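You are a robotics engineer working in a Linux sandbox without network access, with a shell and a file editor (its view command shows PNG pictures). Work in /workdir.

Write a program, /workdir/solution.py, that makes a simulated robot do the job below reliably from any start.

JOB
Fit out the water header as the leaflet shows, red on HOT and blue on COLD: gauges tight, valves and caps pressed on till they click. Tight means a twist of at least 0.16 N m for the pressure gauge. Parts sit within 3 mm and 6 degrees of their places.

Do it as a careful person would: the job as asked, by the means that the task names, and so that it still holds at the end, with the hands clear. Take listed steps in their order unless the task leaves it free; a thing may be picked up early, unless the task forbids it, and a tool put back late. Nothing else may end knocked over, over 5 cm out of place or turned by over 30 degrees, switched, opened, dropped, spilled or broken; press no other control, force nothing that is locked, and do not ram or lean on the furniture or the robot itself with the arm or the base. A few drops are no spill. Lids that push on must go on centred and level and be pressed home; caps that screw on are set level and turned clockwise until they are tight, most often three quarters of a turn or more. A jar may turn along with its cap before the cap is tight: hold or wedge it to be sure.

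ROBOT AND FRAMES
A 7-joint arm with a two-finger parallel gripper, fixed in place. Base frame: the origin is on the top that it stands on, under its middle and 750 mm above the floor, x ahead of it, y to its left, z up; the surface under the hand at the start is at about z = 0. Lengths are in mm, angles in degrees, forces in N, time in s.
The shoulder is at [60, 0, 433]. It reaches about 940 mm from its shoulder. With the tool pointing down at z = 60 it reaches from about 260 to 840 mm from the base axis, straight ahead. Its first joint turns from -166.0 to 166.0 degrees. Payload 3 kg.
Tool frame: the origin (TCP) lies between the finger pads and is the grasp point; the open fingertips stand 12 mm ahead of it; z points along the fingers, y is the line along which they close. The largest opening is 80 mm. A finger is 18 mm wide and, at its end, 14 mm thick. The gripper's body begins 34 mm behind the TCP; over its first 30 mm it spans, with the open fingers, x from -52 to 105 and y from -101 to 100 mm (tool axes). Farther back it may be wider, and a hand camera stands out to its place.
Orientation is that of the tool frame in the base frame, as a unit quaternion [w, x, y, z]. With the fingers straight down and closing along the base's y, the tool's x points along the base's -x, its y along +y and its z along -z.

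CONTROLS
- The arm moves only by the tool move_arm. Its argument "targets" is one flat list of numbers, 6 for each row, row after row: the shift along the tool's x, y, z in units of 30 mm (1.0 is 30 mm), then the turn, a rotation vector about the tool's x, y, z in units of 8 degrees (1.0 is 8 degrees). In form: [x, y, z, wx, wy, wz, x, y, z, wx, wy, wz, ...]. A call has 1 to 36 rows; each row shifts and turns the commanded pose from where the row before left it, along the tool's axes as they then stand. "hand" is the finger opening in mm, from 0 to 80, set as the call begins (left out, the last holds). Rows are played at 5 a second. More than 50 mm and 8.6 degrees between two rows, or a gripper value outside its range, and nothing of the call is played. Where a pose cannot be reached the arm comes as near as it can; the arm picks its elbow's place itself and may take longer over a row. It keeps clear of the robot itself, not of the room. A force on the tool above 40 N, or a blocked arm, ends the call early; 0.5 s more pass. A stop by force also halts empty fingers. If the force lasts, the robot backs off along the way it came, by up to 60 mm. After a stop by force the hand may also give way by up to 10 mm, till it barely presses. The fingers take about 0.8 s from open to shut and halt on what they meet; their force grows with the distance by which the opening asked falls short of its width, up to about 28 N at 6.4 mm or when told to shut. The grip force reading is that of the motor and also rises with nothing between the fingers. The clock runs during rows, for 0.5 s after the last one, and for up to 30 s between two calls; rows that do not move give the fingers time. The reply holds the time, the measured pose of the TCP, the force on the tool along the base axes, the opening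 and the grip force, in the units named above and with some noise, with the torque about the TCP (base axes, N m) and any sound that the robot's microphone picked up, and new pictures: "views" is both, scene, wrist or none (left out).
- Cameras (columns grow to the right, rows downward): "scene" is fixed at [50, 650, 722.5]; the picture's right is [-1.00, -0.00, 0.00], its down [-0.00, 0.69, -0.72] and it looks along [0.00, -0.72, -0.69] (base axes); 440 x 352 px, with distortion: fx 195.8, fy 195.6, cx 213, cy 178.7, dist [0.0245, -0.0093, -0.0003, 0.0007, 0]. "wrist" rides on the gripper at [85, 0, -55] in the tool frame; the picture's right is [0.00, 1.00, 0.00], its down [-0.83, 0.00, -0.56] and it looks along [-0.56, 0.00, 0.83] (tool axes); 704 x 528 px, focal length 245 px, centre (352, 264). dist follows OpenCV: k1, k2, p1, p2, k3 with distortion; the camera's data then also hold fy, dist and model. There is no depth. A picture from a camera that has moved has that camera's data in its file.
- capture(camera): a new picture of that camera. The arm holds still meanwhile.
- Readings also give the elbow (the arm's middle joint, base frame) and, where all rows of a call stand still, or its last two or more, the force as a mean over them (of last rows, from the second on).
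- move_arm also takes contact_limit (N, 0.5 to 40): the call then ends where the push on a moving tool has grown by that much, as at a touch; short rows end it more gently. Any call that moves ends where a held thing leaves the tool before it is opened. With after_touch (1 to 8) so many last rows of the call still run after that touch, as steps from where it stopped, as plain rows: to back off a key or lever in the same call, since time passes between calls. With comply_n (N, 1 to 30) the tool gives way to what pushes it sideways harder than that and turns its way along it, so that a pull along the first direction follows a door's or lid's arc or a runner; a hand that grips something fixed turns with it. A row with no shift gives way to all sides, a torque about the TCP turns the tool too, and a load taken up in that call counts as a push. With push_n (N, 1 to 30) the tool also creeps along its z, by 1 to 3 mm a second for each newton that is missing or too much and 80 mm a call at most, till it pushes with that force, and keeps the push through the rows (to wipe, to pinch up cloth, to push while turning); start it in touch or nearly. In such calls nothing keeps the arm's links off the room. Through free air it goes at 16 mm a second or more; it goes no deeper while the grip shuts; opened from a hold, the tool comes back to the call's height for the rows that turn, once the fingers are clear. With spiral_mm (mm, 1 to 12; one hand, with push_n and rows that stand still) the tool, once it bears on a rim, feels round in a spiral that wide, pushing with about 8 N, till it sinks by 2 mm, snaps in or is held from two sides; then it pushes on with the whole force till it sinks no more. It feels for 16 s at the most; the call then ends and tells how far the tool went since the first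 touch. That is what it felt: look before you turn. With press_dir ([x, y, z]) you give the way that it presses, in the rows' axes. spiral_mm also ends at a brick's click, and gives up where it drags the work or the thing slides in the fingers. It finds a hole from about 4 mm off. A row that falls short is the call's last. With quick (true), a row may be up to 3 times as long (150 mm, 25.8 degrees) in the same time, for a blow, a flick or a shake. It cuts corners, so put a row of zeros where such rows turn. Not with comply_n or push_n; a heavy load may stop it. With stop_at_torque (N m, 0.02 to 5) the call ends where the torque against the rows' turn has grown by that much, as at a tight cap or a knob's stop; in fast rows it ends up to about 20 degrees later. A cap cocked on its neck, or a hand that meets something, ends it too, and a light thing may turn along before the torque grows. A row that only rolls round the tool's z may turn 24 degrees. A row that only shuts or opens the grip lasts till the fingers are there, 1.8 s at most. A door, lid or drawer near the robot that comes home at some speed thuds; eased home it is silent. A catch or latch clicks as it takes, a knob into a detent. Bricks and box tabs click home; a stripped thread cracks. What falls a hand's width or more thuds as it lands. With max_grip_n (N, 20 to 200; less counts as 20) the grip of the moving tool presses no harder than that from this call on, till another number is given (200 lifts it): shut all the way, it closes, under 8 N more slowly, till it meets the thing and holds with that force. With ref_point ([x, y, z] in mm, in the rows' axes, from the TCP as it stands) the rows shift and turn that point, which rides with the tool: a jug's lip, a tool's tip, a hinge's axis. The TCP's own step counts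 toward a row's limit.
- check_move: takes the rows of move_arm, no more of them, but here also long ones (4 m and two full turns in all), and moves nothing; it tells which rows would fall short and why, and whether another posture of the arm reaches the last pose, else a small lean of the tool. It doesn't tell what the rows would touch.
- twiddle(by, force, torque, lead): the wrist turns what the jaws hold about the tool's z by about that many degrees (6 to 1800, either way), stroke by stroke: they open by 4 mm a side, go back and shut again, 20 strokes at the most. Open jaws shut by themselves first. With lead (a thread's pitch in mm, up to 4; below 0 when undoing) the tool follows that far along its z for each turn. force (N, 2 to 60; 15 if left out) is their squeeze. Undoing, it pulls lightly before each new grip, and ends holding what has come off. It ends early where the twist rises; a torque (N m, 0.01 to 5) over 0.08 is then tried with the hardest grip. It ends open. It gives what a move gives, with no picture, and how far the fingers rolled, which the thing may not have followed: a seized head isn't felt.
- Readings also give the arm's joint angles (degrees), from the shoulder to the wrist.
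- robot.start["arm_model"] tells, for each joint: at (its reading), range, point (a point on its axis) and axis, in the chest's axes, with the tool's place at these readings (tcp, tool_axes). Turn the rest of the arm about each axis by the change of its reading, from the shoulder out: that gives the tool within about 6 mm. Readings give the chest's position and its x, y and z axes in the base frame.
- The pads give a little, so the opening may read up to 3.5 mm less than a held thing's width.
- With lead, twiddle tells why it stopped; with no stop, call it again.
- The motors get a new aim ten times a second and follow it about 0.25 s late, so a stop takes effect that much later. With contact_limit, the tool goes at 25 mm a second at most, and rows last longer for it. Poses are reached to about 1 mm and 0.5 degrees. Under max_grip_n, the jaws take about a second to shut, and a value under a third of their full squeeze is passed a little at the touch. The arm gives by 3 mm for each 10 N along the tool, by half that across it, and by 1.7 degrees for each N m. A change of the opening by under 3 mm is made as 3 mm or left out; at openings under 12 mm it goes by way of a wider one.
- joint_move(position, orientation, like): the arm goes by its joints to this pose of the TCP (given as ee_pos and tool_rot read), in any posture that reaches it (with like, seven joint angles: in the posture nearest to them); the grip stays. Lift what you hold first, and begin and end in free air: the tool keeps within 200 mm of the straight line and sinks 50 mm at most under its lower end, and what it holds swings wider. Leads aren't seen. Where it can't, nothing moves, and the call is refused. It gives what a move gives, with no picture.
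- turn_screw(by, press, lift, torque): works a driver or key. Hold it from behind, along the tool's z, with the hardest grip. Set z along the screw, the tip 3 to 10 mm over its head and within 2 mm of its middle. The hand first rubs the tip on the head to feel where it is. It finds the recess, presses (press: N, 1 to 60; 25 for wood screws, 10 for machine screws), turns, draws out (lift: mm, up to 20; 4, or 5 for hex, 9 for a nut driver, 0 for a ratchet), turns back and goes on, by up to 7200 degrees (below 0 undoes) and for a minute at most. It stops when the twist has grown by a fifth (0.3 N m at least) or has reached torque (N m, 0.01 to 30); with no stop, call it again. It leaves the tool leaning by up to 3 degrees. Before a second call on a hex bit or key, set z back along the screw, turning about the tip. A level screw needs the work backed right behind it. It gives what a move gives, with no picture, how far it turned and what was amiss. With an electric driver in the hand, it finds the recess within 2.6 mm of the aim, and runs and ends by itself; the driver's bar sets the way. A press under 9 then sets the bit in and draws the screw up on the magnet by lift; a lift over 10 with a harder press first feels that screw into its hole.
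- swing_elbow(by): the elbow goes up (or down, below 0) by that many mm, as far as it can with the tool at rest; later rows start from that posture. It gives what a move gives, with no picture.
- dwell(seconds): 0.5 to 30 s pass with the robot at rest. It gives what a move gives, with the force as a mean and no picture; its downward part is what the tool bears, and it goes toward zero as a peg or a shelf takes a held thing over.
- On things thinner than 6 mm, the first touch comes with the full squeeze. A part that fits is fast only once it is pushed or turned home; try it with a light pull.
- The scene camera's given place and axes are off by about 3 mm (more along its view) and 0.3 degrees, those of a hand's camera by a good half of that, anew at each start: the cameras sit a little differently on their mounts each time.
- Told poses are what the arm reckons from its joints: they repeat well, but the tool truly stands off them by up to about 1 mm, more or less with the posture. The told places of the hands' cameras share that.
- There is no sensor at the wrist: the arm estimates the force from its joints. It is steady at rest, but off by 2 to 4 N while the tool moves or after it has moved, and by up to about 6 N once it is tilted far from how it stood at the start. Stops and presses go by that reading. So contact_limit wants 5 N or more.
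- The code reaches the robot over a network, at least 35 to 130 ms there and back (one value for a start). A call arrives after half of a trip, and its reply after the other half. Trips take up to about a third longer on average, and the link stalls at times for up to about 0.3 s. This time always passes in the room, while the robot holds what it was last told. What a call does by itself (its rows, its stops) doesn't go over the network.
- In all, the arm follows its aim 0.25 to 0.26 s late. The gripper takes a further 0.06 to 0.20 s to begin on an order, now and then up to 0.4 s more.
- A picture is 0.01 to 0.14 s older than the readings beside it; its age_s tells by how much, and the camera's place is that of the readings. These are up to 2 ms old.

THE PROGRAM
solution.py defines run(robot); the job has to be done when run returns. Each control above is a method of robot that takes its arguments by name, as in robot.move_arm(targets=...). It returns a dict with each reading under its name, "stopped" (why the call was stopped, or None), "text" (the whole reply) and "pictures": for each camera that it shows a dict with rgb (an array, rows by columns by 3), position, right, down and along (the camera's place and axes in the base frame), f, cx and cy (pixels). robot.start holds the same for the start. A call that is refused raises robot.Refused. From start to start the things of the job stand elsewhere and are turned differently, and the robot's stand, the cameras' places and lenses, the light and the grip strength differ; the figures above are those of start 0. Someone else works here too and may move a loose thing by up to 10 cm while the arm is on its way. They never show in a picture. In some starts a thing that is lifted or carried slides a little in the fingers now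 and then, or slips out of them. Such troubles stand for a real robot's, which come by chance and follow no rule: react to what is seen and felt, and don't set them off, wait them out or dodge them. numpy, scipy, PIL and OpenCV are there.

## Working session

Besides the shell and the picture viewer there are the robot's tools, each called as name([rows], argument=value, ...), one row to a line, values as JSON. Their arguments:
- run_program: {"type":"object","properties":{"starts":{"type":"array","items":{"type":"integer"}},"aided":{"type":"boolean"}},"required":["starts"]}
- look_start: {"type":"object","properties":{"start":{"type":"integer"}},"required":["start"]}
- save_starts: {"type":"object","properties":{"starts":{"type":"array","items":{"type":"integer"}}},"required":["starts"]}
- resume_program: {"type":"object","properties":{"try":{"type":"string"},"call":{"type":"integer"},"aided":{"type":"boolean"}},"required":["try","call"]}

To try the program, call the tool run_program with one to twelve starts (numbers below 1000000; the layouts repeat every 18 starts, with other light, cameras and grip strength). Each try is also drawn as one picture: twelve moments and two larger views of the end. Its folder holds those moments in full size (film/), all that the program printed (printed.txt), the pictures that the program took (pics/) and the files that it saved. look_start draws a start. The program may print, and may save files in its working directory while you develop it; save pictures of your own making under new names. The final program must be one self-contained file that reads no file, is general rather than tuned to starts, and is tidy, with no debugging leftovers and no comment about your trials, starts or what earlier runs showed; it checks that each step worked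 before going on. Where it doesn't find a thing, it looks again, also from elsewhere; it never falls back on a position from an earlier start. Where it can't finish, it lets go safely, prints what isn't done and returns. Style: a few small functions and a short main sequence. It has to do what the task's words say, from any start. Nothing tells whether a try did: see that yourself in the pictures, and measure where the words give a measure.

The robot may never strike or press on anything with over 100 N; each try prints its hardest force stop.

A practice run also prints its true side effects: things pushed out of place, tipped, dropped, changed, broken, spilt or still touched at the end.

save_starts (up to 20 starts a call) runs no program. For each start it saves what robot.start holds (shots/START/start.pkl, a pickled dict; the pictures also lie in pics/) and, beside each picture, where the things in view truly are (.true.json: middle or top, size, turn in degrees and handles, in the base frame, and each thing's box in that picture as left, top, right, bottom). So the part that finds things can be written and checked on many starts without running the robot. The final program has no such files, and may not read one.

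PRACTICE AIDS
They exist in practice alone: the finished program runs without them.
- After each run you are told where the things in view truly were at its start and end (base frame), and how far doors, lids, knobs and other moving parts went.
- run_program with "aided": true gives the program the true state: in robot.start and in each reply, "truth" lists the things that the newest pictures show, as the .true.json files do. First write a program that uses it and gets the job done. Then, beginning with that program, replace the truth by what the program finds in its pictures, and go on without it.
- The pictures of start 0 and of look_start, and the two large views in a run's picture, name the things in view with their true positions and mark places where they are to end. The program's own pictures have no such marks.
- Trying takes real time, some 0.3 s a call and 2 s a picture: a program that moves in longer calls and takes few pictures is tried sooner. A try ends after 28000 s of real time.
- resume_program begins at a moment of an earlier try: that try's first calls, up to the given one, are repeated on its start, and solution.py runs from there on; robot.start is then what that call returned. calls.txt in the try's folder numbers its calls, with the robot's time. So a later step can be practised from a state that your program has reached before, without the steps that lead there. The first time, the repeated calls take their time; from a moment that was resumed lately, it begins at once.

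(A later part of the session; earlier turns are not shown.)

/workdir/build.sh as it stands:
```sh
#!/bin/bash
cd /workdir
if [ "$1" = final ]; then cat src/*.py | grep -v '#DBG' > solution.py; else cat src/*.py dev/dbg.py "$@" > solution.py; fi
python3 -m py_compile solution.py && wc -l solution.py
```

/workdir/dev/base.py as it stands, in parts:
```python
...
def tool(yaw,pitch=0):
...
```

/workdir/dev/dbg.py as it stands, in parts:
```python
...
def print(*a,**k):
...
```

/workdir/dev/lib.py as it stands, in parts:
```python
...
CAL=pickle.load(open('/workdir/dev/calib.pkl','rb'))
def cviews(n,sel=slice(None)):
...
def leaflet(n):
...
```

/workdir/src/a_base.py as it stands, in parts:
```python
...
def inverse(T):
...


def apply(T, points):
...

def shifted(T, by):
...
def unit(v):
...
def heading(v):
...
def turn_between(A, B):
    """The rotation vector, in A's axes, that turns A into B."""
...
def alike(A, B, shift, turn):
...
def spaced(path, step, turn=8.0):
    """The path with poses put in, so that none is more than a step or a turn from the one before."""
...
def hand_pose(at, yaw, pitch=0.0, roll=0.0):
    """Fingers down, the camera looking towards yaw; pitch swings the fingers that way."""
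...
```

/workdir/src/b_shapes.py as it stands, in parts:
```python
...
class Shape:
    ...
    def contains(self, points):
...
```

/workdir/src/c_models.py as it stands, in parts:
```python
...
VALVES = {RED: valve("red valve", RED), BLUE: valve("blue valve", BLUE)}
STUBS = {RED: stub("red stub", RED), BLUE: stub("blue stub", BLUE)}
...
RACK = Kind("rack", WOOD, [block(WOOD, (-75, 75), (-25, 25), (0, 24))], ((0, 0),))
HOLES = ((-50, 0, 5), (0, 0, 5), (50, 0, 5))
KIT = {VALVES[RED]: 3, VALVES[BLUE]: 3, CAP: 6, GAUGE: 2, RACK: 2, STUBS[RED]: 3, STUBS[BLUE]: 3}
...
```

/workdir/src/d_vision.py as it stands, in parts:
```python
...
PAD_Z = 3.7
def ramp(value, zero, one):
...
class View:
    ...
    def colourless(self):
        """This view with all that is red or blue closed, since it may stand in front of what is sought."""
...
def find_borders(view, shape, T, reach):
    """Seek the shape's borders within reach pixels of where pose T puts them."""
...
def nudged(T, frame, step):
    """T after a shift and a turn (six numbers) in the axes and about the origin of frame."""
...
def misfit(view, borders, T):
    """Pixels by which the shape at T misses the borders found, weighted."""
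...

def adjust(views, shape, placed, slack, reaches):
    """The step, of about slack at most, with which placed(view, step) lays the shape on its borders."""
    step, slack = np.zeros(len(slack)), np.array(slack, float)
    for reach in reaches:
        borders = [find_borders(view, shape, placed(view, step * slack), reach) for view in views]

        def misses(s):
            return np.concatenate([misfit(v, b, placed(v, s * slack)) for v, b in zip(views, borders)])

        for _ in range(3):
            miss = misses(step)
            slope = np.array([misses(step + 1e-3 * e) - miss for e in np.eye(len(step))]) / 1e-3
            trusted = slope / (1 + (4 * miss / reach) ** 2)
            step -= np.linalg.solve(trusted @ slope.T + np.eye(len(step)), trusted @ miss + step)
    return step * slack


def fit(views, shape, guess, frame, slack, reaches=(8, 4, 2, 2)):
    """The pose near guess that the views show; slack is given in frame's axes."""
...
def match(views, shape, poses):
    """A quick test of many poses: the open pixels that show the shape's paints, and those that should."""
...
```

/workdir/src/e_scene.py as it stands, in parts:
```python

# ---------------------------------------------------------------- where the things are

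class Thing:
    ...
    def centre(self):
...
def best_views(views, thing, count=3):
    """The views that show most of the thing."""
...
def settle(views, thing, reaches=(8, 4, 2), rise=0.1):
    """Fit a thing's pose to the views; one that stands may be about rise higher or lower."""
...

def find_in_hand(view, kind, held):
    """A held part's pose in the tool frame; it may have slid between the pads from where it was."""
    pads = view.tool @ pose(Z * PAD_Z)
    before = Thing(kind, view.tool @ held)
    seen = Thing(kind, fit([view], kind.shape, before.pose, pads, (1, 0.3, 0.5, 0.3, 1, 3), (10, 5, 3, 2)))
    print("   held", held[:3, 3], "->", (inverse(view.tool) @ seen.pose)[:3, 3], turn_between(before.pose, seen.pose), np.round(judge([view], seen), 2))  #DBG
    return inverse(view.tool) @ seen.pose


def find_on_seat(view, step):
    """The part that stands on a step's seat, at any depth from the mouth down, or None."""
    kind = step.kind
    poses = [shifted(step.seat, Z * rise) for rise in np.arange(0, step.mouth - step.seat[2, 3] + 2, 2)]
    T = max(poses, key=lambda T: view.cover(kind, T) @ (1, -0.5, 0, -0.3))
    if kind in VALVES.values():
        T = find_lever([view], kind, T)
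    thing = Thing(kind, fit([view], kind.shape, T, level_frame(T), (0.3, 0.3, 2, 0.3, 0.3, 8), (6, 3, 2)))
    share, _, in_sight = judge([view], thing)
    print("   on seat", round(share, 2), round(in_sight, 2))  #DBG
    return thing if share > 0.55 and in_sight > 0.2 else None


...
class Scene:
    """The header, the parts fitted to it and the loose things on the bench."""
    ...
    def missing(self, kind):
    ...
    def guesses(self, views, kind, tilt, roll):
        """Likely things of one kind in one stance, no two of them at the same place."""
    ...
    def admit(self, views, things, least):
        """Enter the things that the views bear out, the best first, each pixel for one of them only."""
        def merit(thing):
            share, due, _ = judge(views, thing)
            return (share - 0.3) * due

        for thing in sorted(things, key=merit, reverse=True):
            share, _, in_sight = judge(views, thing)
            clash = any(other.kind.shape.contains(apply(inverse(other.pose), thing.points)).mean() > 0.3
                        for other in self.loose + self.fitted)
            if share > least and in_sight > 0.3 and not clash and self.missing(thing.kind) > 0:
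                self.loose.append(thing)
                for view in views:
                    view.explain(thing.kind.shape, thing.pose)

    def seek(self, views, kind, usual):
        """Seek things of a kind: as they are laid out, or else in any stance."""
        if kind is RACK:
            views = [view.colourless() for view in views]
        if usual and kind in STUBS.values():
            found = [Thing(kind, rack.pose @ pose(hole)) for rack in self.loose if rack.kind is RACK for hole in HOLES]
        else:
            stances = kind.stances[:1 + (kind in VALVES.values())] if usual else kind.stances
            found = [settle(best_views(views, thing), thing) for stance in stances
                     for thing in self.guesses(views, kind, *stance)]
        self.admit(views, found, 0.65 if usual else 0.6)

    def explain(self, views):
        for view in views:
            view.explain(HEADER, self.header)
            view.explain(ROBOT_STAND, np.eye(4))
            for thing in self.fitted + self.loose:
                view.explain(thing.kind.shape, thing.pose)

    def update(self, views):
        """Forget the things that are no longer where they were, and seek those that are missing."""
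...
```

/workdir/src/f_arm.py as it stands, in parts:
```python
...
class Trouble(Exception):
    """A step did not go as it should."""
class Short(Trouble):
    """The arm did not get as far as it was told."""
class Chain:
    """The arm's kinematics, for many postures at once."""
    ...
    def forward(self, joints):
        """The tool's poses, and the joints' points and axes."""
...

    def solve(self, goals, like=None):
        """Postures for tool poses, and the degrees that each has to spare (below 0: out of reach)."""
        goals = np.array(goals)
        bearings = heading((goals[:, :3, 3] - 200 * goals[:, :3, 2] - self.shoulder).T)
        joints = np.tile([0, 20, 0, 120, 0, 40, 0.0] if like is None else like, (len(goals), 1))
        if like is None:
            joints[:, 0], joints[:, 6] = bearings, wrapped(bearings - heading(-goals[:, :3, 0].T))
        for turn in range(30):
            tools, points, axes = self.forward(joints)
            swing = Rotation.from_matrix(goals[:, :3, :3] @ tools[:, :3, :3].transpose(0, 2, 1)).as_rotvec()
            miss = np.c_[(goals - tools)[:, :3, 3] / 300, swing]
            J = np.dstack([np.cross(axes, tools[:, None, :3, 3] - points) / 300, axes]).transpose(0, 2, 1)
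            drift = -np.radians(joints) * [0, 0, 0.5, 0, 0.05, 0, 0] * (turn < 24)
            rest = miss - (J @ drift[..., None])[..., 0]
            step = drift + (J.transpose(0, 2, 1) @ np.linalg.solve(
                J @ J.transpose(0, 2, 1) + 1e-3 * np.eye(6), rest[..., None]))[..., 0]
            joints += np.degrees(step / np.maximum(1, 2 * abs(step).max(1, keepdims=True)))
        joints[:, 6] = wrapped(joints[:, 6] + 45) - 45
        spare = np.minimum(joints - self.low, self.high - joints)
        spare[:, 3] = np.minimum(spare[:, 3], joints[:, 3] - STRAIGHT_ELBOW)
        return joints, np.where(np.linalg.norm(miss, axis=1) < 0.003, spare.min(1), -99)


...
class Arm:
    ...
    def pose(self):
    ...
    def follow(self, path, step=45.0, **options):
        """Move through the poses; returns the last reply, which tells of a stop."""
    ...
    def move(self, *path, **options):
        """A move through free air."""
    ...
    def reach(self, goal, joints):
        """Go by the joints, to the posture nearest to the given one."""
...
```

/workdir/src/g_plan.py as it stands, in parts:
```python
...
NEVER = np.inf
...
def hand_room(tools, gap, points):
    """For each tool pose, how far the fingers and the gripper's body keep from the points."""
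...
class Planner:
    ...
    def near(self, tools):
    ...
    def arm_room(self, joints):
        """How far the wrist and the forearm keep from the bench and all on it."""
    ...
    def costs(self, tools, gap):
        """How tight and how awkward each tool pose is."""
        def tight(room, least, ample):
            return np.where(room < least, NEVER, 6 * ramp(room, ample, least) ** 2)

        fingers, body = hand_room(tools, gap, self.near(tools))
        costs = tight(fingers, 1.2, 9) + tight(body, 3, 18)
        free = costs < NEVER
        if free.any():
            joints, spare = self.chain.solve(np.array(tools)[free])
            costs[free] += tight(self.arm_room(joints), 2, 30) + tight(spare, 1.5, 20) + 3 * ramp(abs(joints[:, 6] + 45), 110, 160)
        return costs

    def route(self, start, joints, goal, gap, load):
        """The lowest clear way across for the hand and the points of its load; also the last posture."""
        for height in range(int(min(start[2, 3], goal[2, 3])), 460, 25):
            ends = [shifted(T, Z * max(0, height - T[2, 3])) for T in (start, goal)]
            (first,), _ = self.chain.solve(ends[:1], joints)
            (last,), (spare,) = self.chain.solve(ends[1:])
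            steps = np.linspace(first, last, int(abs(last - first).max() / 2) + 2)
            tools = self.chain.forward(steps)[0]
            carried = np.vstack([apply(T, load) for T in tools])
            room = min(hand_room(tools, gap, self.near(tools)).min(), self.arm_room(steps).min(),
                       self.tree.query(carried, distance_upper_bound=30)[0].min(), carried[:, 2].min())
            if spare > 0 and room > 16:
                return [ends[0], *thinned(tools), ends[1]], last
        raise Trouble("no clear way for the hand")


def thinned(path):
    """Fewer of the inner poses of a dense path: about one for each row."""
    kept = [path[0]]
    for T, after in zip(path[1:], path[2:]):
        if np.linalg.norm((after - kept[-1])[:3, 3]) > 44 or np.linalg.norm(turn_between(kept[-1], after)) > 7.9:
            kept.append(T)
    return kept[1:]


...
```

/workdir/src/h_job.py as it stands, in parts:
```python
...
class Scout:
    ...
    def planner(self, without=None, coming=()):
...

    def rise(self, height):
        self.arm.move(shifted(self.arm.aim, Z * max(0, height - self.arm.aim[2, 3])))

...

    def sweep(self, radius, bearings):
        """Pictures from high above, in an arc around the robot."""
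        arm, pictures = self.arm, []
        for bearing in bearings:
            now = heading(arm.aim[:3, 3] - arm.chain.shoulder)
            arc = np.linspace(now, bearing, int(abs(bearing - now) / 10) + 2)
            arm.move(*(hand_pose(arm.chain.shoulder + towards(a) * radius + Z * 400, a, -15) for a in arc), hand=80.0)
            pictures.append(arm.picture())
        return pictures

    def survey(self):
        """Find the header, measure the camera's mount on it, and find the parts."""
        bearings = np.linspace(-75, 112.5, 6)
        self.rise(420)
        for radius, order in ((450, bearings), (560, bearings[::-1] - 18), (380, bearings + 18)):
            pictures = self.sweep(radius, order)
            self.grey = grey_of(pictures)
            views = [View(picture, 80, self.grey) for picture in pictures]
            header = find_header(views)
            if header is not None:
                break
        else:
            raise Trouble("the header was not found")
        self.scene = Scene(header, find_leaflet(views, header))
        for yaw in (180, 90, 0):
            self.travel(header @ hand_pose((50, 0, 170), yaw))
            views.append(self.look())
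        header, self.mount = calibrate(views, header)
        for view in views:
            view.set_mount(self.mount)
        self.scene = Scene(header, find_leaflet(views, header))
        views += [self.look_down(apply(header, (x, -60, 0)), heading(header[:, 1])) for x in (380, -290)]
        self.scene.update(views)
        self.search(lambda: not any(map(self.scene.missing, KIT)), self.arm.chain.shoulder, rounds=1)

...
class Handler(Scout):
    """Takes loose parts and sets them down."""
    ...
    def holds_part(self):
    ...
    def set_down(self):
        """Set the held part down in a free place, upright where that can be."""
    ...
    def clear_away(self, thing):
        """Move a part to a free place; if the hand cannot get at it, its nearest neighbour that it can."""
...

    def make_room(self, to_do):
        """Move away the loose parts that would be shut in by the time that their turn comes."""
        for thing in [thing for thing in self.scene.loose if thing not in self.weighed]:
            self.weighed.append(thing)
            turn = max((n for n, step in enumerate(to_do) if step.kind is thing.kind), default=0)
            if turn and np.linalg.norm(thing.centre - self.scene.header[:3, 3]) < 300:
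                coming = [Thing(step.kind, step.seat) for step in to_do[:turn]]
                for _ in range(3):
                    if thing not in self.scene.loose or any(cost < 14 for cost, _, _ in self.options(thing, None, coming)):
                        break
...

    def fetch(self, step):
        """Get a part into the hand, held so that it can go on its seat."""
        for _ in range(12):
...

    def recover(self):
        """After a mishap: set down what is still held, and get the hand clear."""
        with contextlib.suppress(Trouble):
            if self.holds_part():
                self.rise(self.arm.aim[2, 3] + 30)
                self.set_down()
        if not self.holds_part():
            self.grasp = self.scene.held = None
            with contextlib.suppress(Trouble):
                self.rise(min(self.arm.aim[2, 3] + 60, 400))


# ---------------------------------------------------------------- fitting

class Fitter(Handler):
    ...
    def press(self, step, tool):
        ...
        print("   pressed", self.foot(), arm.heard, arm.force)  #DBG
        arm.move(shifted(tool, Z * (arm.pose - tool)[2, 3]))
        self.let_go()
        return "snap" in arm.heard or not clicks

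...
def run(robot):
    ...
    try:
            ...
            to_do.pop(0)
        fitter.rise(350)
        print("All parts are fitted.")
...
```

```bash
cd /workdir; cat > dev/sub.py <<'EOF'
def sub(f,a,b,n=1):
    f='/workdir/src/'+f if '/' not in f else f
    s=open(f).read(); assert a in s,(f,a); open(f,'w').write(s.replace(a,b,n))
def swap(f,start,end,new):
    f='/workdir/src/'+f if '/' not in f else f
    s=open(f).read(); i=s.index(start); j=s.index(end,i+1) if end else len(s); open(f,'w').write(s[:i]+new+s[j:])
EOF
python3 - <<'EOF'
exec(open('/workdir/dev/sub.py').read())
sub('e_scene.py','''            clash = any(other.kind.shape.contains(apply(inverse(other.pose), thing.points)).mean() > 0.3
                        for other in self.loose + self.fitted)''','''            dots = apply(thing.pose, thing.kind.shape.dots[:, :3])
            clash = any(other.kind.shape.contains(apply(inverse(other.pose), dots)).mean() > 0.33
                        for other in self.loose + self.fitted)''')
sub('d_vision.py','''def adjust(''','''def agreement(view, shape, T):
    """The share of the shape's outline that the view shows within a pixel of where T puts it."""
    points, found, normal, weight = find_borders(view, shape, T, 4)
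    return weight[abs(misfit(view, (points, found, normal, 1), T)) < 1].sum() / (len(points) + 10)


def adjust(''')
swap('e_scene.py','def find_in_hand','def find_on_seat','''def find_in_hand(view, kind, held):
    """A held part's pose in the tool frame; it may have slid or swung between the pads."""
    shape, pads, before = kind.shape, view.tool @ pose(Z * PAD_Z), view.tool @ held
    slides = [nudged(before, pads, (x, 0, z, 0, swing, 0))
              for x in range(-9, 10, 3) for z in range(-9, 16, 3) for swing in range(-42, 43, 6)]
    shown, due = match([view], shape, slides)
    starts = [before] + [slides[i] for i in np.argsort(0.6 * due - shown)[:12:4]]
    kept = fit([view], shape, before, pads, (1, 0.3, 0.5, 0.3, 1, 3), (10, 5, 3, 2))
    slid = max((fit([view], shape, T, pads, (5, 0.3, 5, 0.3, 6, 4), (10, 5, 3, 2, 2)) for T in starts),
               key=lambda T: agreement(view, shape, T))
    moved = not alike(kept, slid, 2, 2) and agreement(view, shape, slid) > agreement(view, shape, kept) + 0.08
    for T in (kept, slid)[:1 + moved]: print("   held" if T is kept else "SLID", kind.name, (inverse(pads) @ T @ inverse(before) @ pads)[:3, 3], turn_between(pads, T @ inverse(before) @ pads), round(agreement(view, shape, T), 2))  #DBG
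    return inverse(view.tool) @ (slid if moved else kept)


''')
sub('g_plan.py','''            joints, spare = self.chain.solve(np.array(tools)[free])
            costs[free] += tight(self.arm_room(joints), 2, 30) + tight(spare, 1.5, 20) + 3 * ramp(abs(joints[:, 6] + 45), 110, 160)
        return costs
''','''            joints, spare = self.chain.solve(np.concatenate([pose(Z * up) @ np.array(tools)[free] for up in (0, 70, 150)]))
            joints, (there, above, far_above) = joints[:free.sum()], spare.reshape(3, -1)
            costs[free] += (tight(self.arm_room(joints), 2, 30) + tight(np.minimum(there, above), 3, 20)
                            + 4 * ramp(far_above, 8, 0) + 3 * ramp(abs(joints[:, 6] + 45), 110, 160))
        return costs
''')
swap('g_plan.py','    def route(','def thinned','''    def room(self, tools, gap, load):
        """How far the hand and the points of its load keep from everything, over all the poses."""
        carried = np.vstack([apply(T, load) for T in tools])
        return min(hand_room(tools, gap, self.near(tools)).min(), carried[:, 2].min(),
                   self.tree.query(carried, distance_upper_bound=30)[0].min())

    def raised(self, tool, height, like=None):
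        """The tool at a height, drawn outward if the arm cannot fold so far; also its posture and what that has to spare."""
        outward = unit((tool[:3, 3] - self.chain.shoulder) * [1, 1, 0])
        tools = [shifted(tool, Z * max(0, height - tool[2, 3]) + outward * by) for by in (0, 25, 50, 75, -30, -60)]
        joints, spare = self.chain.solve(tools, like)
        best = np.argmax(np.minimum(spare, 3))
        return tools[best], joints[best], spare[best]

    def route(self, start, joints, goal, gap, load):
        """The lowest clear way across for the hand and its load; also the posture at its end."""
        for height in range(int(min(start[2, 3], goal[2, 3])), 460, 25):
            (up, first, _), (over, last, spare) = self.raised(start, height, joints), self.raised(goal, height)
            steps = np.linspace(first, last, int(abs(last - first).max() / 2) + 2)
            tools = self.chain.forward(steps)[0]
            slants = [spaced([low, high], 8)[1:] for low, high in ((start, up), (goal, over)) if (low != high)[:2, 3].any()]
            if (spare > 0 and self.room(tools, gap, load) > 16 and self.arm_room(steps).min() > 16
                    and all(self.room(slant, gap, load) > 5 for slant in slants)):
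                return [up, *thinned(tools), over], last
        raise Trouble("no clear way for the hand")


''')
swap('h_job.py','    def rise(','    def sweep','''    def rise(self, by):
        """Straight up, as far as the arm can."""
        self.arm.follow([shifted(self.arm.aim, Z * by)])

    def unwind(self):
        """Up and back to the arm's usual posture."""
        arm = self.arm
        self.rise(max(0, 340 - arm.aim[2, 3]))
        outward = (arm.aim[:3, 3] - arm.chain.shoulder) * [1, 1, 0]
        goal = hand_pose(arm.chain.shoulder + unit(outward) * 430 + Z * 400, heading(outward))
        arm.reach(goal, arm.chain.solve([goal])[0][0])

    def travel(self, goal, opening=None):
        """Up, across and down to a pose in free air, and there in the posture that was planned."""
        arm, options = self.arm, {} if opening is None else {"hand": float(opening)}
        load = apply(self.grasp.held, self.scene.held.kind.shape.dots[::3, :3]) if self.grasp else [0 * Z]
        for attempt in range(3):
            path, joints = self.planner().route(arm.aim, arm.joints, goal, max(arm.gap, opening or 0), load)
            with contextlib.suppress(Short):
                if attempt == 2:
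                    arm.reach(*self.planner().raised(goal, 340)[:2])
                    path = [arm.aim]
                arm.move(path[0], path[0], *path, **options)
                if arm.chain.differ(arm.joints, joints) < 120 or attempt == 2:
                    if not alike(arm.aim, goal, 1, 1):
                        arm.move(goal)
                    return
            print("UNWIND", arm.joints, joints)  #DBG
            self.unwind()
        raise Short("the arm cannot get there")

''')
sub('f_arm.py','''    def solve(self''','''    def differ(self, one, other):
        """How far the elbow or the wrist stands in one posture from where it does in the other."""
        points = self.forward(np.array([one, other]))[1]
        return np.linalg.norm(points[0] - points[1], axis=1).max()

    def solve(self''')
sub('h_job.py','self.rise(420)','self.rise(420 - self.arm.aim[2, 3])')
sub('h_job.py','fitter.rise(350)','fitter.rise(120)')
swap('h_job.py','    def recover(','# ------------------------------------------------------'+'---------- fitting','''    def recover(self):
        """After a mishap: get the hand clear, and set down what it still holds."""
        for attempt in range(3):
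            with contextlib.suppress(Trouble):
                self.unwind() if attempt else self.rise(40)
                if self.holds_part():
                    self.set_down()
                self.grasp = self.scene.held = None
                return
        raise Trouble("the arm could not be brought clear")


''')
sub('h_job.py','''        arm.move(shifted(tool, Z * (arm.pose - tool)[2, 3]))
''','''        arm.follow([shifted(tool, Z * (arm.pose - tool)[2, 3])])
''')
EOF
cat > dev/t19.py <<'EOF'
exec(open('/workdir/dev/lib.py').read())
import time
for n in eval(sys.argv[1]):
    f=f'/workdir/dev/things{n}.pkl'
    S=Scene(CAL[n][0],leaflet(n))
    if not os.path.exists(f):
        S.update(cviews(n,slice(1,10))); pickle.dump([(t.kind.name,t.pose) for t in S.loose],open(f,'wb'))
    K={k.name:k for k in KIT}; S.loose=[Thing(K[a],T) for a,T in pickle.load(open(f,'rb'))]
    C=Chain(pickle.load(open(f'/workdir/shots/{n}/start.pkl','rb')))
    h=Handler.__new__(Handler); h.scene=S; h.failed=[]; h.arm=type('A',(),{'chain':C})
    ST=steps(S.header)
    t0=time.time(); out=[]
    for t in S.loose:
        if t.kind is RACK: continue
        turn=max(i for i,s in enumerate(ST) if s.kind is t.kind)
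        o=h.options(t,ST[turn].seat); later=h.options(t,None,[Thing(s.kind,s.seat) for s in ST[:turn]])
        c=o[0][0]-(8 if t.tilt>45 else 0) if o else 99
        cl=later[0][0] if later else 99
        if c>6 or cl>14: out.append(f'{t.kind.name} h{apply(inverse(S.header),t.centre)[:2].round()} r{np.linalg.norm(t.centre[:2]-[60,0]):.0f}'+(f' c{o[0][0]:.0f} p{o[0][1].way[2]} w{o[0][1].width:.0f} {"D" if o[0][2] else ""}' if o else ' NONE')+f' L{cl:.0f}')
    print(n,len(S.loose),[t.centre[2].round() for t in S.loose if 'stub' in t.kind.name and t.centre[2]<44],round(time.time()-t0,1),' | '.join(out))
EOF
rm dev/things*.pkl; export OMP_NUM_THREADS=1; (python3 dev/t19.py 'range(0,9)' > /tmp/a.txt 2>&1 &  python3 dev/t19.py 'range(9,18)' > /tmp/b.txt 2>&1; wait); cat /tmp/a.txt /tmp/b.txt
```

```text
0 22 [] 17.5 cap h[-153.   -8.] r340 c6 p0 w26 D L14 | red stub h[-276. -118.] r259 c8 p-30 w16 D L9 | red stub h[-227. -126.] r233 c10 p-45 w16  L10
1 22 [np.float64(40.0), np.float64(40.0), np.float64(40.0)] 15.7 cap h[ -68. -148.] r265 c11 p-15 w26 D L16
2 22 [] 20.8 red valve h[ -13. -155.] r249 c17 p-30 w57  L17 | red valve h[-228.   80.] r548 c17 p15 w25  L17 | blue valve h[280.  66.] r521 c16 p0 w25  L22 | cap h[ 125. -188.] r225 c7 p-30 w26 D L8 | cap h[-153.   58.] r495 c13 p0 w26 D L99
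3 22 [] 7.2 
4 22 [np.float64(40.0), np.float64(40.0), np.float64(40.0)] 10.9 red valve h[-271.   72.] r471 c19 p-15 w25  L19 | cap h[-152. -210.] r216 c8 p-45 w26  L8 | gauge h[-312. -165.] r240 c8 p-30 w50  L8 | gauge h[470. -37.] r813 c7 p-30 w50  L7
5 22 [] 13.0 red valve h[-296. -101.] r283 c17 p-30 w57  L17 | cap h[162. -99.] r405 c8 p15 w26 D L14 | cap h[ 46. -98.] r323 c12 p0 w26 D L99 | cap h[-186. -104.] r245 c11 p-30 w26 D L17 | cap h[-212.   74.] r425 c7 p-15 w26 D L11 | cap h[361.  63.] r662 c7 p0 w26 D L9 | cap h[-424. -243.] r286 c7 p30 w26 D L8 | gauge h[ -98. -113.] r242 c15 p30 w50  L15
6 22 [] 10.8 red valve h[  30. -146.] r287 c15 p-30 w25  L15 | red valve h[-244.   76.] r492 c15 p-15 w25  L15 | red valve h[-242. -114.] r313 c14 p-15 w25  L14 | cap h[ -62. -120.] r281 c10 p0 w26 D L17 | cap h[ -32. -242.] r173 c11 p-45 w26  L11 | cap h[193. -98.] r425 c7 p0 w26 D L19
7 22 [np.float64(40.0), np.float64(40.0)] 9.0 red valve h[-267.   63.] r443 c21 p-15 w57  L21 | blue valve h[ -14. -152.] r327 c14 p0 w25  L15 | gauge h[-309. -156.] r231 c8 p-45 w50  L8
8 22 [] 18.7 blue valve h[ 288. -313.] r201 c16 p-45 w57  L16 | cap h[ -52. -106.] r312 NONE L99 | cap h[  15. -105.] r287 c10 p15 w26 D L99 | cap h[ 170. -184.] r208 c8 p-45 w26  L11 | cap h[ -42. -186.] r239 c11 p-15 w26 D L14 | cap h[  49. -239.] r149 c12 p-45 w26  L17 | cap h[ 174. -234.] r164 c18 p-30 w26 D L18
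9 21 [np.float64(40.0), np.float64(40.0)] 12.1 red valve h[-115. -142.] r253 c16 p-30 w25  L16 | red valve h[-183.   80.] r461 c19 p0 w25  L19 | blue valve h[  80. -113.] r387 c16 p0 w57  L17 | cap h[-372. -227.] r231 c8 p-45 w26  L8 | red valve h[-285.   82.] r470 c15 p0 w57  L15
10 22 [] 23.3 red valve h[-183.   69.] r531 c16 p-15 w25  L17 | cap h[ 103. -152.] r228 c8 p-30 w26 D L16 | cap h[  17. -156.] r240 c7 p-30 w26 D L13 | gauge h[ 211. -142.] r264 c8 p-30 w50  L8
11 22 [np.float64(40.0), np.float64(40.0), np.float64(40.0)] 12.2 red valve h[ -24. -133.] r297 c19 p-15 w57  L19 | cap h[ 179. -100.] r451 c9 p0 w26 D L19 | cap h[ -76. -214.] r201 c11 p-15 w26 D L12 | cap h[ -91. -155.] r252 c7 p-30 w26 D L13 | gauge h[-302. -167.] r272 c9 p-30 w50  L9
12 22 [np.float64(40.0), np.float64(40.0), np.float64(40.0)] 10.2 red valve h[ -40. -169.] r220 c15 p-30 w25  L15 | red valve h[-276.   87.] r500 c16 p-15 w57  L16 | blue valve h[554.  69.] r793 c17 p15 w57  L17 | cap h[ -33. -251.] r145 c18 p-45 w26  L18 | cap h[-212. -235.] r184 c11 p-45 w26  L11 | gauge h[-264. -136.] r295 c7 p-30 w50  L7
13 20 [np.float64(40.0), np.float64(40.0)] 7.7 red valve h[-201.   82.] r483 c14 p-15 w25  L14 | gauge h[409.  74.] r816 c7 p-30 w50  L8
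14 22 [np.float64(40.0), np.float64(40.0), np.float64(40.0)] 10.2 red valve h[ -94. -119.] r301 c14 p-15 w25  L14 | red valve h[-206.   89.] r486 c18 p0 w57  L18 | red valve h[-318.  102.] r511 c17 p-15 w57  L17 | cap h[-316. -174.] r248 c8 p-45 w26  L8 | gauge h[-142. -203.] r205 c9 p-45 w50  L9
15 22 [np.float64(40.0), np.float64(40.0), np.float64(40.0)] 9.5 red valve h[ -82. -113.] r275 c30 p0 w57  L30 | red valve h[ -41. -216.] r197 c14 p-45 w25  L14 | red valve h[-182.   68.] r449 c15 p0 w25  L15 | blue valve h[ 151. -134.] r389 c13 p0 w57  L14 | cap h[-202. -153.] r233 c7 p-30 w26 D L8
16 22 [] 12.1 red valve h[-104. -171.] r176 c23 p-30 w25  L23 | blue valve h[281.  80.] r578 c20 p-15 w25  L20 | cap h[  77. -129.] r286 c6 p-15 w26 D L9 | cap h[  66. -252.] r198 c8 p-45 w26  L8
17 21 [np.float64(40.0), np.float64(40.0)] 8.1 red valve h[ -41. -114.] r337 c15 p-45 w25  L15 | red valve h[-114. -207.] r220 c16 p-45 w57  L16 | cap h[-157.   52.] r441 c4 p0 w26 D L21 | gauge h[ 551. -116.] r842 c10 p-30 w50  L10
```

```bash
cd /workdir; python3 - <<'EOF'
exec(open('/workdir/dev/sub.py').read())
swap('e_scene.py','    def seek(','    def explain','''    def seek(self, views, kind, usual):
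        """Seek things of a kind: as they are laid out, or else in any stance."""
        if kind is RACK:
            views = [view.colourless() for view in views]
        if kind in STUBS.values():
            holes = [rack.pose @ pose(hole) for rack in self.loose if rack.kind is RACK for hole in HOLES]
            self.admit(views, [Thing(kind, hole) for hole in holes], 0.55)
        stances = kind.stances if not usual else kind.stances[:2 if kind in VALVES.values() else kind not in STUBS.values()]
        self.admit(views, [settle(best_views(views, thing), thing) for stance in stances if self.missing(kind) > 0
                           for thing in self.guesses(views, kind, *stance)], 0.65 if usual else 0.6)

''')
swap('h_job.py','    def make_room','    def fetch','''    def shut_in(self, thing, coming):
        """Whether a part is out of the hand's reach, or will be much harder to take once the coming ones are fitted."""
        def cost(extra):
            return min((option[0] for option in self.options(thing, None, extra)), default=NEVER)

        later = cost(coming)
        return later > 14 and later >= cost(()) + 3

    def make_room(self, to_do):
        """Move away the loose parts that would be shut in by the time that their turn comes."""
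        for thing in [thing for thing in self.scene.loose if thing not in self.weighed]:
            self.weighed.append(thing)
            turn = max((n for n, step in enumerate(to_do) if step.kind is thing.kind), default=0)
            if turn and np.linalg.norm(thing.centre - self.scene.header[:3, 3]) < 330:
                coming = [Thing(step.kind, step.seat) for step in to_do[:turn]]
                for _ in range(3):
                    if thing in self.scene.loose and self.shut_in(thing, coming):
                        self.clear_away(thing)

''')
EOF
./build.sh
```

```text
1566 solution.py
```

run_program(starts=[1,8,12,5], aided=true)

```text
start 1: the program ran to its end; ended at 796 s after 325 calls; force stops 0; side effects: none; picture: runs/020_start1/film.png
truly, at the start (base frame, mm): red pipe stub middle [271.0, 188.0, 45.0], turned -70.0 degrees; red pipe stub middle [255.0, 235.0, 45.0], turned -70.0 degrees; red pipe stub middle [238.0, 282.0, 45.0], turned -70.0 degrees; blue pipe stub middle [614.0, -107.0, 45.0], turned -14.0 degrees; blue pipe stub middle [662.0, -119.0, 45.0], turned -14.0 degrees; blue pipe stub middle [711.0, -131.0, 45.0], turned -14.0 degrees; red valve middle [351.0, 65.0, 11.0], turned 16.0 degrees; test cap middle [148.0, 311.0, 14.0], turned -118.0 degrees; red valve middle [261.0, 459.0, 11.0], turned -163.0 degrees; test cap middle [300.0, 113.0, 14.0], turned 69.0 degrees; red valve middle [300.0, 361.0, 11.0], turned 19.0 degrees; test cap middle [377.0, 329.0, 14.0], turned 15.0 degrees; blue valve middle [447.0, -246.0, 11.0], turned 88.0 degrees; test cap middle [544.0, -397.0, 14.0], turned -176.0 degrees; blue valve middle [731.0, -274.0, 11.0], turned -173.0 degrees; test cap middle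 [350.0, -115.0, 14.0], turned 81.0 degrees
truly, at the end (base frame, mm): red pipe stub middle [271.0, 188.0, 45.0], turned -70.0 degrees; red pipe stub middle [255.0, 235.0, 45.0], turned -70.0 degrees; red pipe stub middle [238.0, 282.0, 45.0], turned -70.0 degrees; blue pipe stub middle [614.0, -107.0, 45.0], turned -14.0 degrees; blue pipe stub middle [662.0, -119.0, 45.0], turned -14.0 degrees; blue pipe stub middle [711.0, -131.0, 45.0], turned -14.0 degrees; red valve middle [425.0, 248.0, 85.0], turned -44.0 degrees; test cap middle [148.0, 311.0, 14.0], turned -118.0 degrees; red valve middle [532.0, 142.0, 85.0], turned -44.0 degrees; test cap middle [382.0, -397.0, 14.0], turned 145.0 degrees; red valve middle [478.0, 196.0, 85.0], turned -44.0 degrees; test cap middle [377.0, 329.0, 14.0], turned 15.0 degrees; blue valve middle [423.0, -254.0, 11.0], turned 62.0 degrees; test cap middle [544.0, -397.0, 14.0], turned -176.0 degrees; blue valve middle [366.0, 189.0, 85.0], turned -44.0 degrees; test cap middle [350.0, -115.0, 14.0], turned 81.0 degrees
UNWIND [  4.7  58.2 -48.7 112.5  28.2  53.2 -59.4] [-42.49  40.48  -2.1  112.79 -24.64  51.81 -24.68]
SLID cap [-3.83  0.08  3.14] [  0.12 -16.59   0.77] 0.47
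UNWIND [  35.    38.3   38.7  128.5   13.6   60.2 -145.4] [  73.71   30.49    1.69  126.46   36.03   69.11 -162.08]
UNWIND [  36.4   44.6   35.2  133.4   18.5   38.2 -143.2] [  72.92   36.7     3.34  130.27   49.74   51.22 -164.09]
UNWIND [ 68.5  28.9 -46.9 134.9  42.6  31.4 -58.4] [ 17.    18.43   0.04 137.75   0.42  23.66 -28.82]
UNWIND [-118.7   67.1   50.4  152.1    5.6  -15.6 -108.3] [ -50.53   32.05    2.09  142.05  110.95   41.86 -172.77]
blue valve on COLD outlet 3: a move was refused: it found no way there; nothing moved
UNWIND [-139.6   51.2   65.5  160.   -50.1    0.2  -47.4] [ -47.05    2.6     0.21  154.53   93.22   38.83 -146.89]
Stopped: the arm could not be brought clear. Not done: blue valve on COLD outlet 3, red stub on HOT outlet 1, red stub on HOT outlet 2, red stub on HOT outlet 3, blue stub on COLD outlet 1, blue stub on COLD outlet 2, blue stub on COLD outlet 3, cap on HOT outlet 1, cap on HOT outlet 2, cap on HOT outlet 3, cap on COLD outlet 1, cap on COLD outlet 2, cap on COLD outlet 3
UNWIND [-116.5   37.9  120.6  160.8  -43.5   50.    -3.1] [ 10.41 -21.97   0.   163.62  -0.01  38.34 -34.65]
calls 321 t 795.7 cpu 50

start 8: the program ran to its end; ended at 1457 s after 694 calls; force stops 0; side effects: none; picture: runs/020_start8/film.png
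truly, at the start (base frame, mm): red pipe stub middle [315.0, 212.0, 45.0], turned -96.0 degrees; red pipe stub middle [320.0, 262.0, 45.0], turned -96.0 degrees; red pipe stub middle [326.0, 311.0, 45.0], turned -96.0 degrees; blue pipe stub middle [468.0, -200.0, 45.0], turned -105.0 degrees; blue pipe stub middle [456.0, -248.0, 45.0], turned -105.0 degrees; blue pipe stub middle [443.0, -297.0, 45.0], turned -105.0 degrees; red valve middle [413.0, 383.0, 11.0], turned -19.0 degrees; test cap middle [254.0, 142.0, 14.0], turned -136.0 degrees; red valve middle [425.0, 526.0, 11.0], turned -24.0 degrees; test cap middle [335.0, 85.0, 14.0], turned 178.0 degrees; red valve middle [504.0, 276.0, 11.0], turned -92.0 degrees; test cap middle [334.0, 152.0, 14.0], turned 152.0 degrees; blue valve middle [208.0, -444.0, 11.0], turned -148.0 degrees; test cap middle [256.0, -70.0, 14.0], turned -176.0 degrees; blue valve middle [129.0, -193.0, 11.0], turned -70.0 degrees; test cap middle [201.0, 51.0, 14.0], turned -108.0 degrees
truly, at the end (base frame, mm): red pipe stub middle [482.0, 175.0, 134.0], turned 179.0 degrees; red pipe stub middle [482.0, 25.0, 134.0], turned 164.0 degrees; red pipe stub middle [482.0, 99.0, 134.0], turned 135.0 degrees; blue pipe stub middle [398.0, 175.0, 134.0], turned 165.0 degrees; blue pipe stub middle [398.0, 99.0, 134.0], turned 159.0 degrees; blue pipe stub middle [398.0, 24.0, 134.0], turned -47.0 degrees; red valve middle [476.0, 100.0, 85.0], turned -90.0 degrees; test cap middle [398.0, 175.0, 170.0], turned -105.0 degrees; red valve middle [476.0, 175.0, 85.0], turned -90.0 degrees; test cap middle [482.0, 175.0, 170.0], turned 168.0 degrees; red valve middle [476.0, 25.0, 85.0], turned -89.0 degrees; test cap middle [482.0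, 99.0, 170.0], turned 155.0 degrees; blue valve middle [392.0, 100.0, 85.0], turned -90.0 degrees; test cap middle [398.0, 99.0, 170.0], turned -88.0 degrees; blue valve middle [392.0, 25.0, 85.0], turned -90.0 degrees; test cap middle [482.0, 25.0, 170.0], turned 121.0 degrees
UNWIND [105.3  50.5 -35.  116.1 -52.6  23.2 -46. ] [ 76.52  43.25  -4.8  113.46 -78.36  41.   -34.44]
UNWIND [  21.    63.7   38.1   88.8   -0.4   66.4 -129.3] [  49.74   54.74    2.76   87.14   33.66   73.12 -148.4 ]
UNWIND [-14.3  48.3 -48.  125.7  59.2  82.1  -5.5] [-65.49  32.49   1.82 129.45  29.72  59.5   13.79]
UNWIND [-116.3   42.7   35.2  133.4   97.1   20.8 -171.7] [ -83.11   34.92    3.24  134.74  104.47   40.34 -166.54]
UNWIND [-44.   56.2 -29.5 100.1  26.8  78.9 -14.7] [-71.61  49.73   0.2  101.69   2.46  73.53   1.87]
NOT HOME blue valve on COLD outlet 3 True
UNWIND [-91.1  34.2  57.3 140.2 -57.7  34.2 -76.4] [ -26.17   16.46    0.    145.26    0.     18.29 -116.14]
NOT HOME blue stub on COLD outlet 3 True
SLID cap [ 0.89 -0.06  0.24] [ 0.07 -4.9   1.13] 0.51
cap on COLD outlet 2: the cap sits askew in the fingers
SLID cap [-12.71  -0.23   3.51] [  0.07 -28.1    0.29] 0.66
UNWIND [ -6.8  48.7 -36.5 130.9 -57.1  29.6 -24.6] [-41.44  39.86  -3.99 128.67 -79.83  50.52 -15.04]
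All parts are fitted.
calls 694 t 1456.6 cpu 115

start 12: the program ran to its end; ended at 626 s after 237 calls; force stops 0; side effects: none; picture: runs/020_start12/film.png
truly, at the start (base frame, mm): red pipe stub middle [435.0, 100.0, 45.0], turned -90.0 degrees; red pipe stub middle [435.0, 150.0, 45.0], turned -90.0 degrees; red pipe stub middle [435.0, 200.0, 45.0], turned -90.0 degrees; blue pipe stub middle [421.0, -411.0, 45.0], turned -92.0 degrees; blue pipe stub middle [420.0, -461.0, 45.0], turned -92.0 degrees; blue pipe stub middle [418.0, -511.0, 45.0], turned -92.0 degrees; red valve middle [285.0, -162.0, 11.0], turned -121.0 degrees; test cap middle [204.0, 113.0, 14.0], turned 132.0 degrees; red valve middle [272.0, -65.0, 11.0], turned -70.0 degrees; test cap middle [403.0, 330.0, 14.0], turned -29.0 degrees; red valve middle [522.0, 178.0, 11.0], turned -178.0 degrees; test cap middle [434.0, 408.0, 14.0], turned 125.0 degrees; blue valve middle [90.0, -385.0, 11.0], turned 86.0 degrees; test cap middle [189.0, -67.0, 14.0], turned 89.0 degrees; blue valve middle [496.0, -409.0, 11.0], turned 150.0 degrees; test cap middle [319.0, -316.0, 14.0], turned 109.0 degrees
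truly, at the end (base frame, mm): red pipe stub middle [435.0, 100.0, 45.0], turned -90.0 degrees; red pipe stub middle [435.0, 150.0, 45.0], turned -90.0 degrees; red pipe stub middle [435.0, 200.0, 45.0], turned -90.0 degrees; blue pipe stub middle [421.0, -411.0, 45.0], turned -92.0 degrees; blue pipe stub middle [420.0, -461.0, 45.0], turned -92.0 degrees; blue pipe stub middle [418.0, -511.0, 45.0], turned -92.0 degrees; red valve middle [477.0, -25.0, 85.0], turned -90.0 degrees; test cap middle [204.0, 113.0, 14.0], turned 132.0 degrees; red valve middle [477.0, -100.0, 85.0], turned -90.0 degrees; test cap middle [403.0, 330.0, 14.0], turned -29.0 degrees; red valve middle [252.0, 343.0, 29.0], turned -55.0 degrees; test cap middle [434.0, 408.0, 14.0], turned 125.0 degrees; blue valve middle [90.0, -385.0, 11.0], turned 86.0 degrees; test cap middle [189.0, -67.0, 14.0], turned 89.0 degrees; blue valve middle [496.0, -409.0, 11.0], turned 150.0 degrees; test cap middle [319.0, -316.0, 14.0], turned 109.0 degrees
UNWIND [ 45.7  25.  -57.2 149.8  54.2  26.1  29.8] [-21.49  11.16   0.   154.     0.01  14.84  68.49]
UNWIND [-22.3  37.3 -37.8 131.8  54.   27.5 -33.4] [-66.79  28.14   0.   135.97   0.01  15.89   4.39]
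red valve on HOT outlet 3: the part slipped out of the fingers
UNWIND [ 31.2  49.6  33.3 113.2 -33.8  75.9  12.8] [ 65.33  42.07  -0.64 114.65  -8.52  67.88  -5.35]
UNWIND [ -11.1   52.3   46.1  142.5    8.9   22.2 -128.9] [  42.98   34.19    3.5   136.69   66.7    46.62 -167.06]
red valve on HOT outlet 3: a move was refused: it found no way there; nothing moved
UNWIND [ -14.8   43.4   52.6  145.9   15.9   27.  -130.3] [  43.75   25.21    2.35  140.95   63.43   49.45 -161.88]
Stopped: the arm could not be brought clear. Not done: red valve on HOT outlet 3, blue valve on COLD outlet 1, blue valve on COLD outlet 2, blue valve on COLD outlet 3, red stub on HOT outlet 1, red stub on HOT outlet 2, red stub on HOT outlet 3, blue stub on COLD outlet 1, blue stub on COLD outlet 2, blue stub on COLD outlet 3, cap on HOT outlet 1, cap on HOT outlet 2, cap on HOT outlet 3, cap on COLD outlet 1, cap on COLD outlet 2, cap on COLD outlet 3
calls 233 t 625.6 cpu 50

start 5: the program ran to its end; ended at 1635 s after 755 calls; force stops 0; side effects: none; picture: runs/020_start5/film.png
truly, at the start (base frame, mm): red pipe stub middle [284.0, 271.0, 45.0], turned -51.0 degrees; red pipe stub middle [252.0, 310.0, 45.0], turned -51.0 degrees; red pipe stub middle [221.0, 349.0, 45.0], turned -51.0 degrees; blue pipe stub middle [628.0, -76.0, 45.0], turned -51.0 degrees; blue pipe stub middle [659.0, -115.0, 45.0], turned -51.0 degrees; blue pipe stub middle [691.0, -153.0, 45.0], turned -51.0 degrees; red valve middle [287.0, -38.0, 11.0], turned 126.0 degrees; test cap middle [212.0, 192.0, 14.0], turned 96.0 degrees; red valve middle [170.0, 435.0, 11.0], turned 48.0 degrees; test cap middle [319.0, 337.0, 14.0], turned -87.0 degrees; red valve middle [132.0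, 270.0, 11.0], turned -157.0 degrees; test cap middle [-55.0, 263.0, 14.0], turned 82.0 degrees; blue valve middle [574.0, -191.0, 11.0], turned -5.0 degrees; test cap middle [462.0, -51.0, 14.0], turned 109.0 degrees; blue valve middle [383.0, -219.0, 11.0], turned -123.0 degrees; test cap middle [381.0, 32.0, 14.0], turned 84.0 degrees
truly, at the end (base frame, mm): red pipe stub middle [500.0, 111.0, 134.0], turned -1.0 degrees; red pipe stub middle [447.0, 164.0, 134.0], turned -39.0 degrees; red pipe stub middle [393.0, 217.0, 134.0], turned -14.0 degrees; blue pipe stub middle [334.0, 158.0, 134.0], turned -120.0 degrees; blue pipe stub middle [388.0, 105.0, 134.0], turned 77.0 degrees; blue pipe stub middle [441.0, 52.0, 134.0], turned -130.0 degrees; red valve middle [390.0, 213.0, 85.0], turned -44.0 degrees; test cap middle [41.0, 383.0, 14.0], turned 98.0 degrees; red valve middle [443.0, 160.0, 85.0], turned -44.0 degrees; test cap middle [478.0, -249.0, 13.0], turned -150.0 degrees; red valve middle [496.0, 107.0, 85.0], turned -43.0 degrees; test cap middle [-55.0, 263.0, 14.0], turned 82.0 degrees; blue valve middle [331.0, 154.0, 85.0], turned -44.0 degrees; test cap middle [393.0, 217.0, 170.0], turned 158.0 degrees; blue valve middle [437.0, 48.0, 85.0], turned -44.0 degrees; test cap middle [447.0, 164.0, 170.0], turned 137.0 degrees
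39.8  34.4 130.8 -63.5  40.6  -9.5] [ 84.01  31.7   -3.95 134.79 -27.19  23.89 -32.57]
UNWIND [ 28.   55.8 -47.6 156.6   4.3   6.3 -63.2] [-40.78  28.43  -2.48 148.81 -85.75  43.95  -4.04]
UNWIND [-125.    46.9   40.9  138.7   -5.6   41.8 -138.3] [ -77.     34.17    2.77  136.29   38.4    51.3  -169.89]
UNWIND [ 32.1  61.6 -54.1 160.3 -27.8  -8.4 -42.5] [ -41.33   27.45   -1.8   152.16 -102.53   44.1    -0.3 ]
UNWIND [-123.2   45.2   39.9  139.    -2.3   42.4 -140.8] [ -76.93   33.67    2.69  136.52   38.39   51.75 -169.77]
UNWIND [ 42.1  66.3 -57.1 145.9 -31.6 -11.2 -52.2] [ -23.48   32.43   -2.58  137.99 -106.04   40.28  -12.55]
UNWIND [-115.6   64.8   55.4  148.2   13.8  -12.5 -109.2] [ -48.52   30.31    2.2   138.48  107.56   40.21 -165.44]
blue valve on COLD outlet 3: a move was refused: it found no way there; nothing moved
UNWIND [ -1.9  50.8 -32.1 108.9  47.   34.3   1.1] [-35.19  43.36   0.   111.8   -0.    24.83  30.85]
SLID cap [11.43  0.1  -5.1 ] [  0.12 -30.75   0.45] 0.7
cap on COLD outlet 1: the cap sits askew in the fingers
SLID cap [10.51  0.11 -5.61] [  0.03 -31.04   0.1 ] 0.72
cap on COLD outlet 1: the cap sits askew in the fingers
SLID cap [-10.11  -0.06  10.79] [-0.22 47.    0.86] 0.79
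cap on COLD outlet 1: the cap sits askew in the fingers
SLID cap [ 9.16  0.14 -5.29] [  0.27 -42.04   0.69] 0.55
cap on COLD outlet 1: the cap sits askew in the fingers
SLID cap [2.79 0.03 1.92] [-0.   10.52  0.15] 0.8
SLID cap [ 7.47  0.36 -2.4 ] [-0.03  1.36 -1.83] 0.86
SLID cap [ 9.49  0.04 -5.2 ] [  0.06 -41.91   0.15] 0.48
cap on COLD outlet 1: the cap sits askew in the fingers
UNWIND [ 30.9  50.6  41.5 135.1  -4.4  40.9  45.7] [ 78.55  36.73   3.11 132.31  42.73  52.02  12.33]
cap on COLD outlet 1: a move was refused: it found no way there; nothing moved
UNWIND [ 38.4  50.8  35.4 133.1   2.8  39.   39.2] [ 78.1   40.84   3.68 130.21  43.27  50.22  11.07]
SLID cap [-8.85  0.11  5.34] [ 0.25 46.38 -0.67] 0.85
SLID cap [ 5.84 -0.16 -2.89] [ -0.41 -23.47  -1.84] 0.54
cap on COLD outlet 1: the cap sits askew in the fingers
SLID cap [ 3.03  0.12 -7.3 ] [  0.33 -26.51   1.18] 0.83
UNWIND [  11.    34.3  -44.4  135.4   94.3   47.3 -140.1] [ -35.35   24.72    2.78  135.8    79.92   25.67 -138.37]
SLID cap [-2.51 -0.34  5.61] [ -1.09 -25.04  -5.21] 0.32
cap on COLD outlet 1: the cap sits askew in the fingers
Stopped: cap on COLD outlet 1 could not be fitted. Not done: cap on COLD outlet 1, cap on COLD outlet 2, cap on COLD outlet 3
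calls 753 t 1634.9 cpu 114
```

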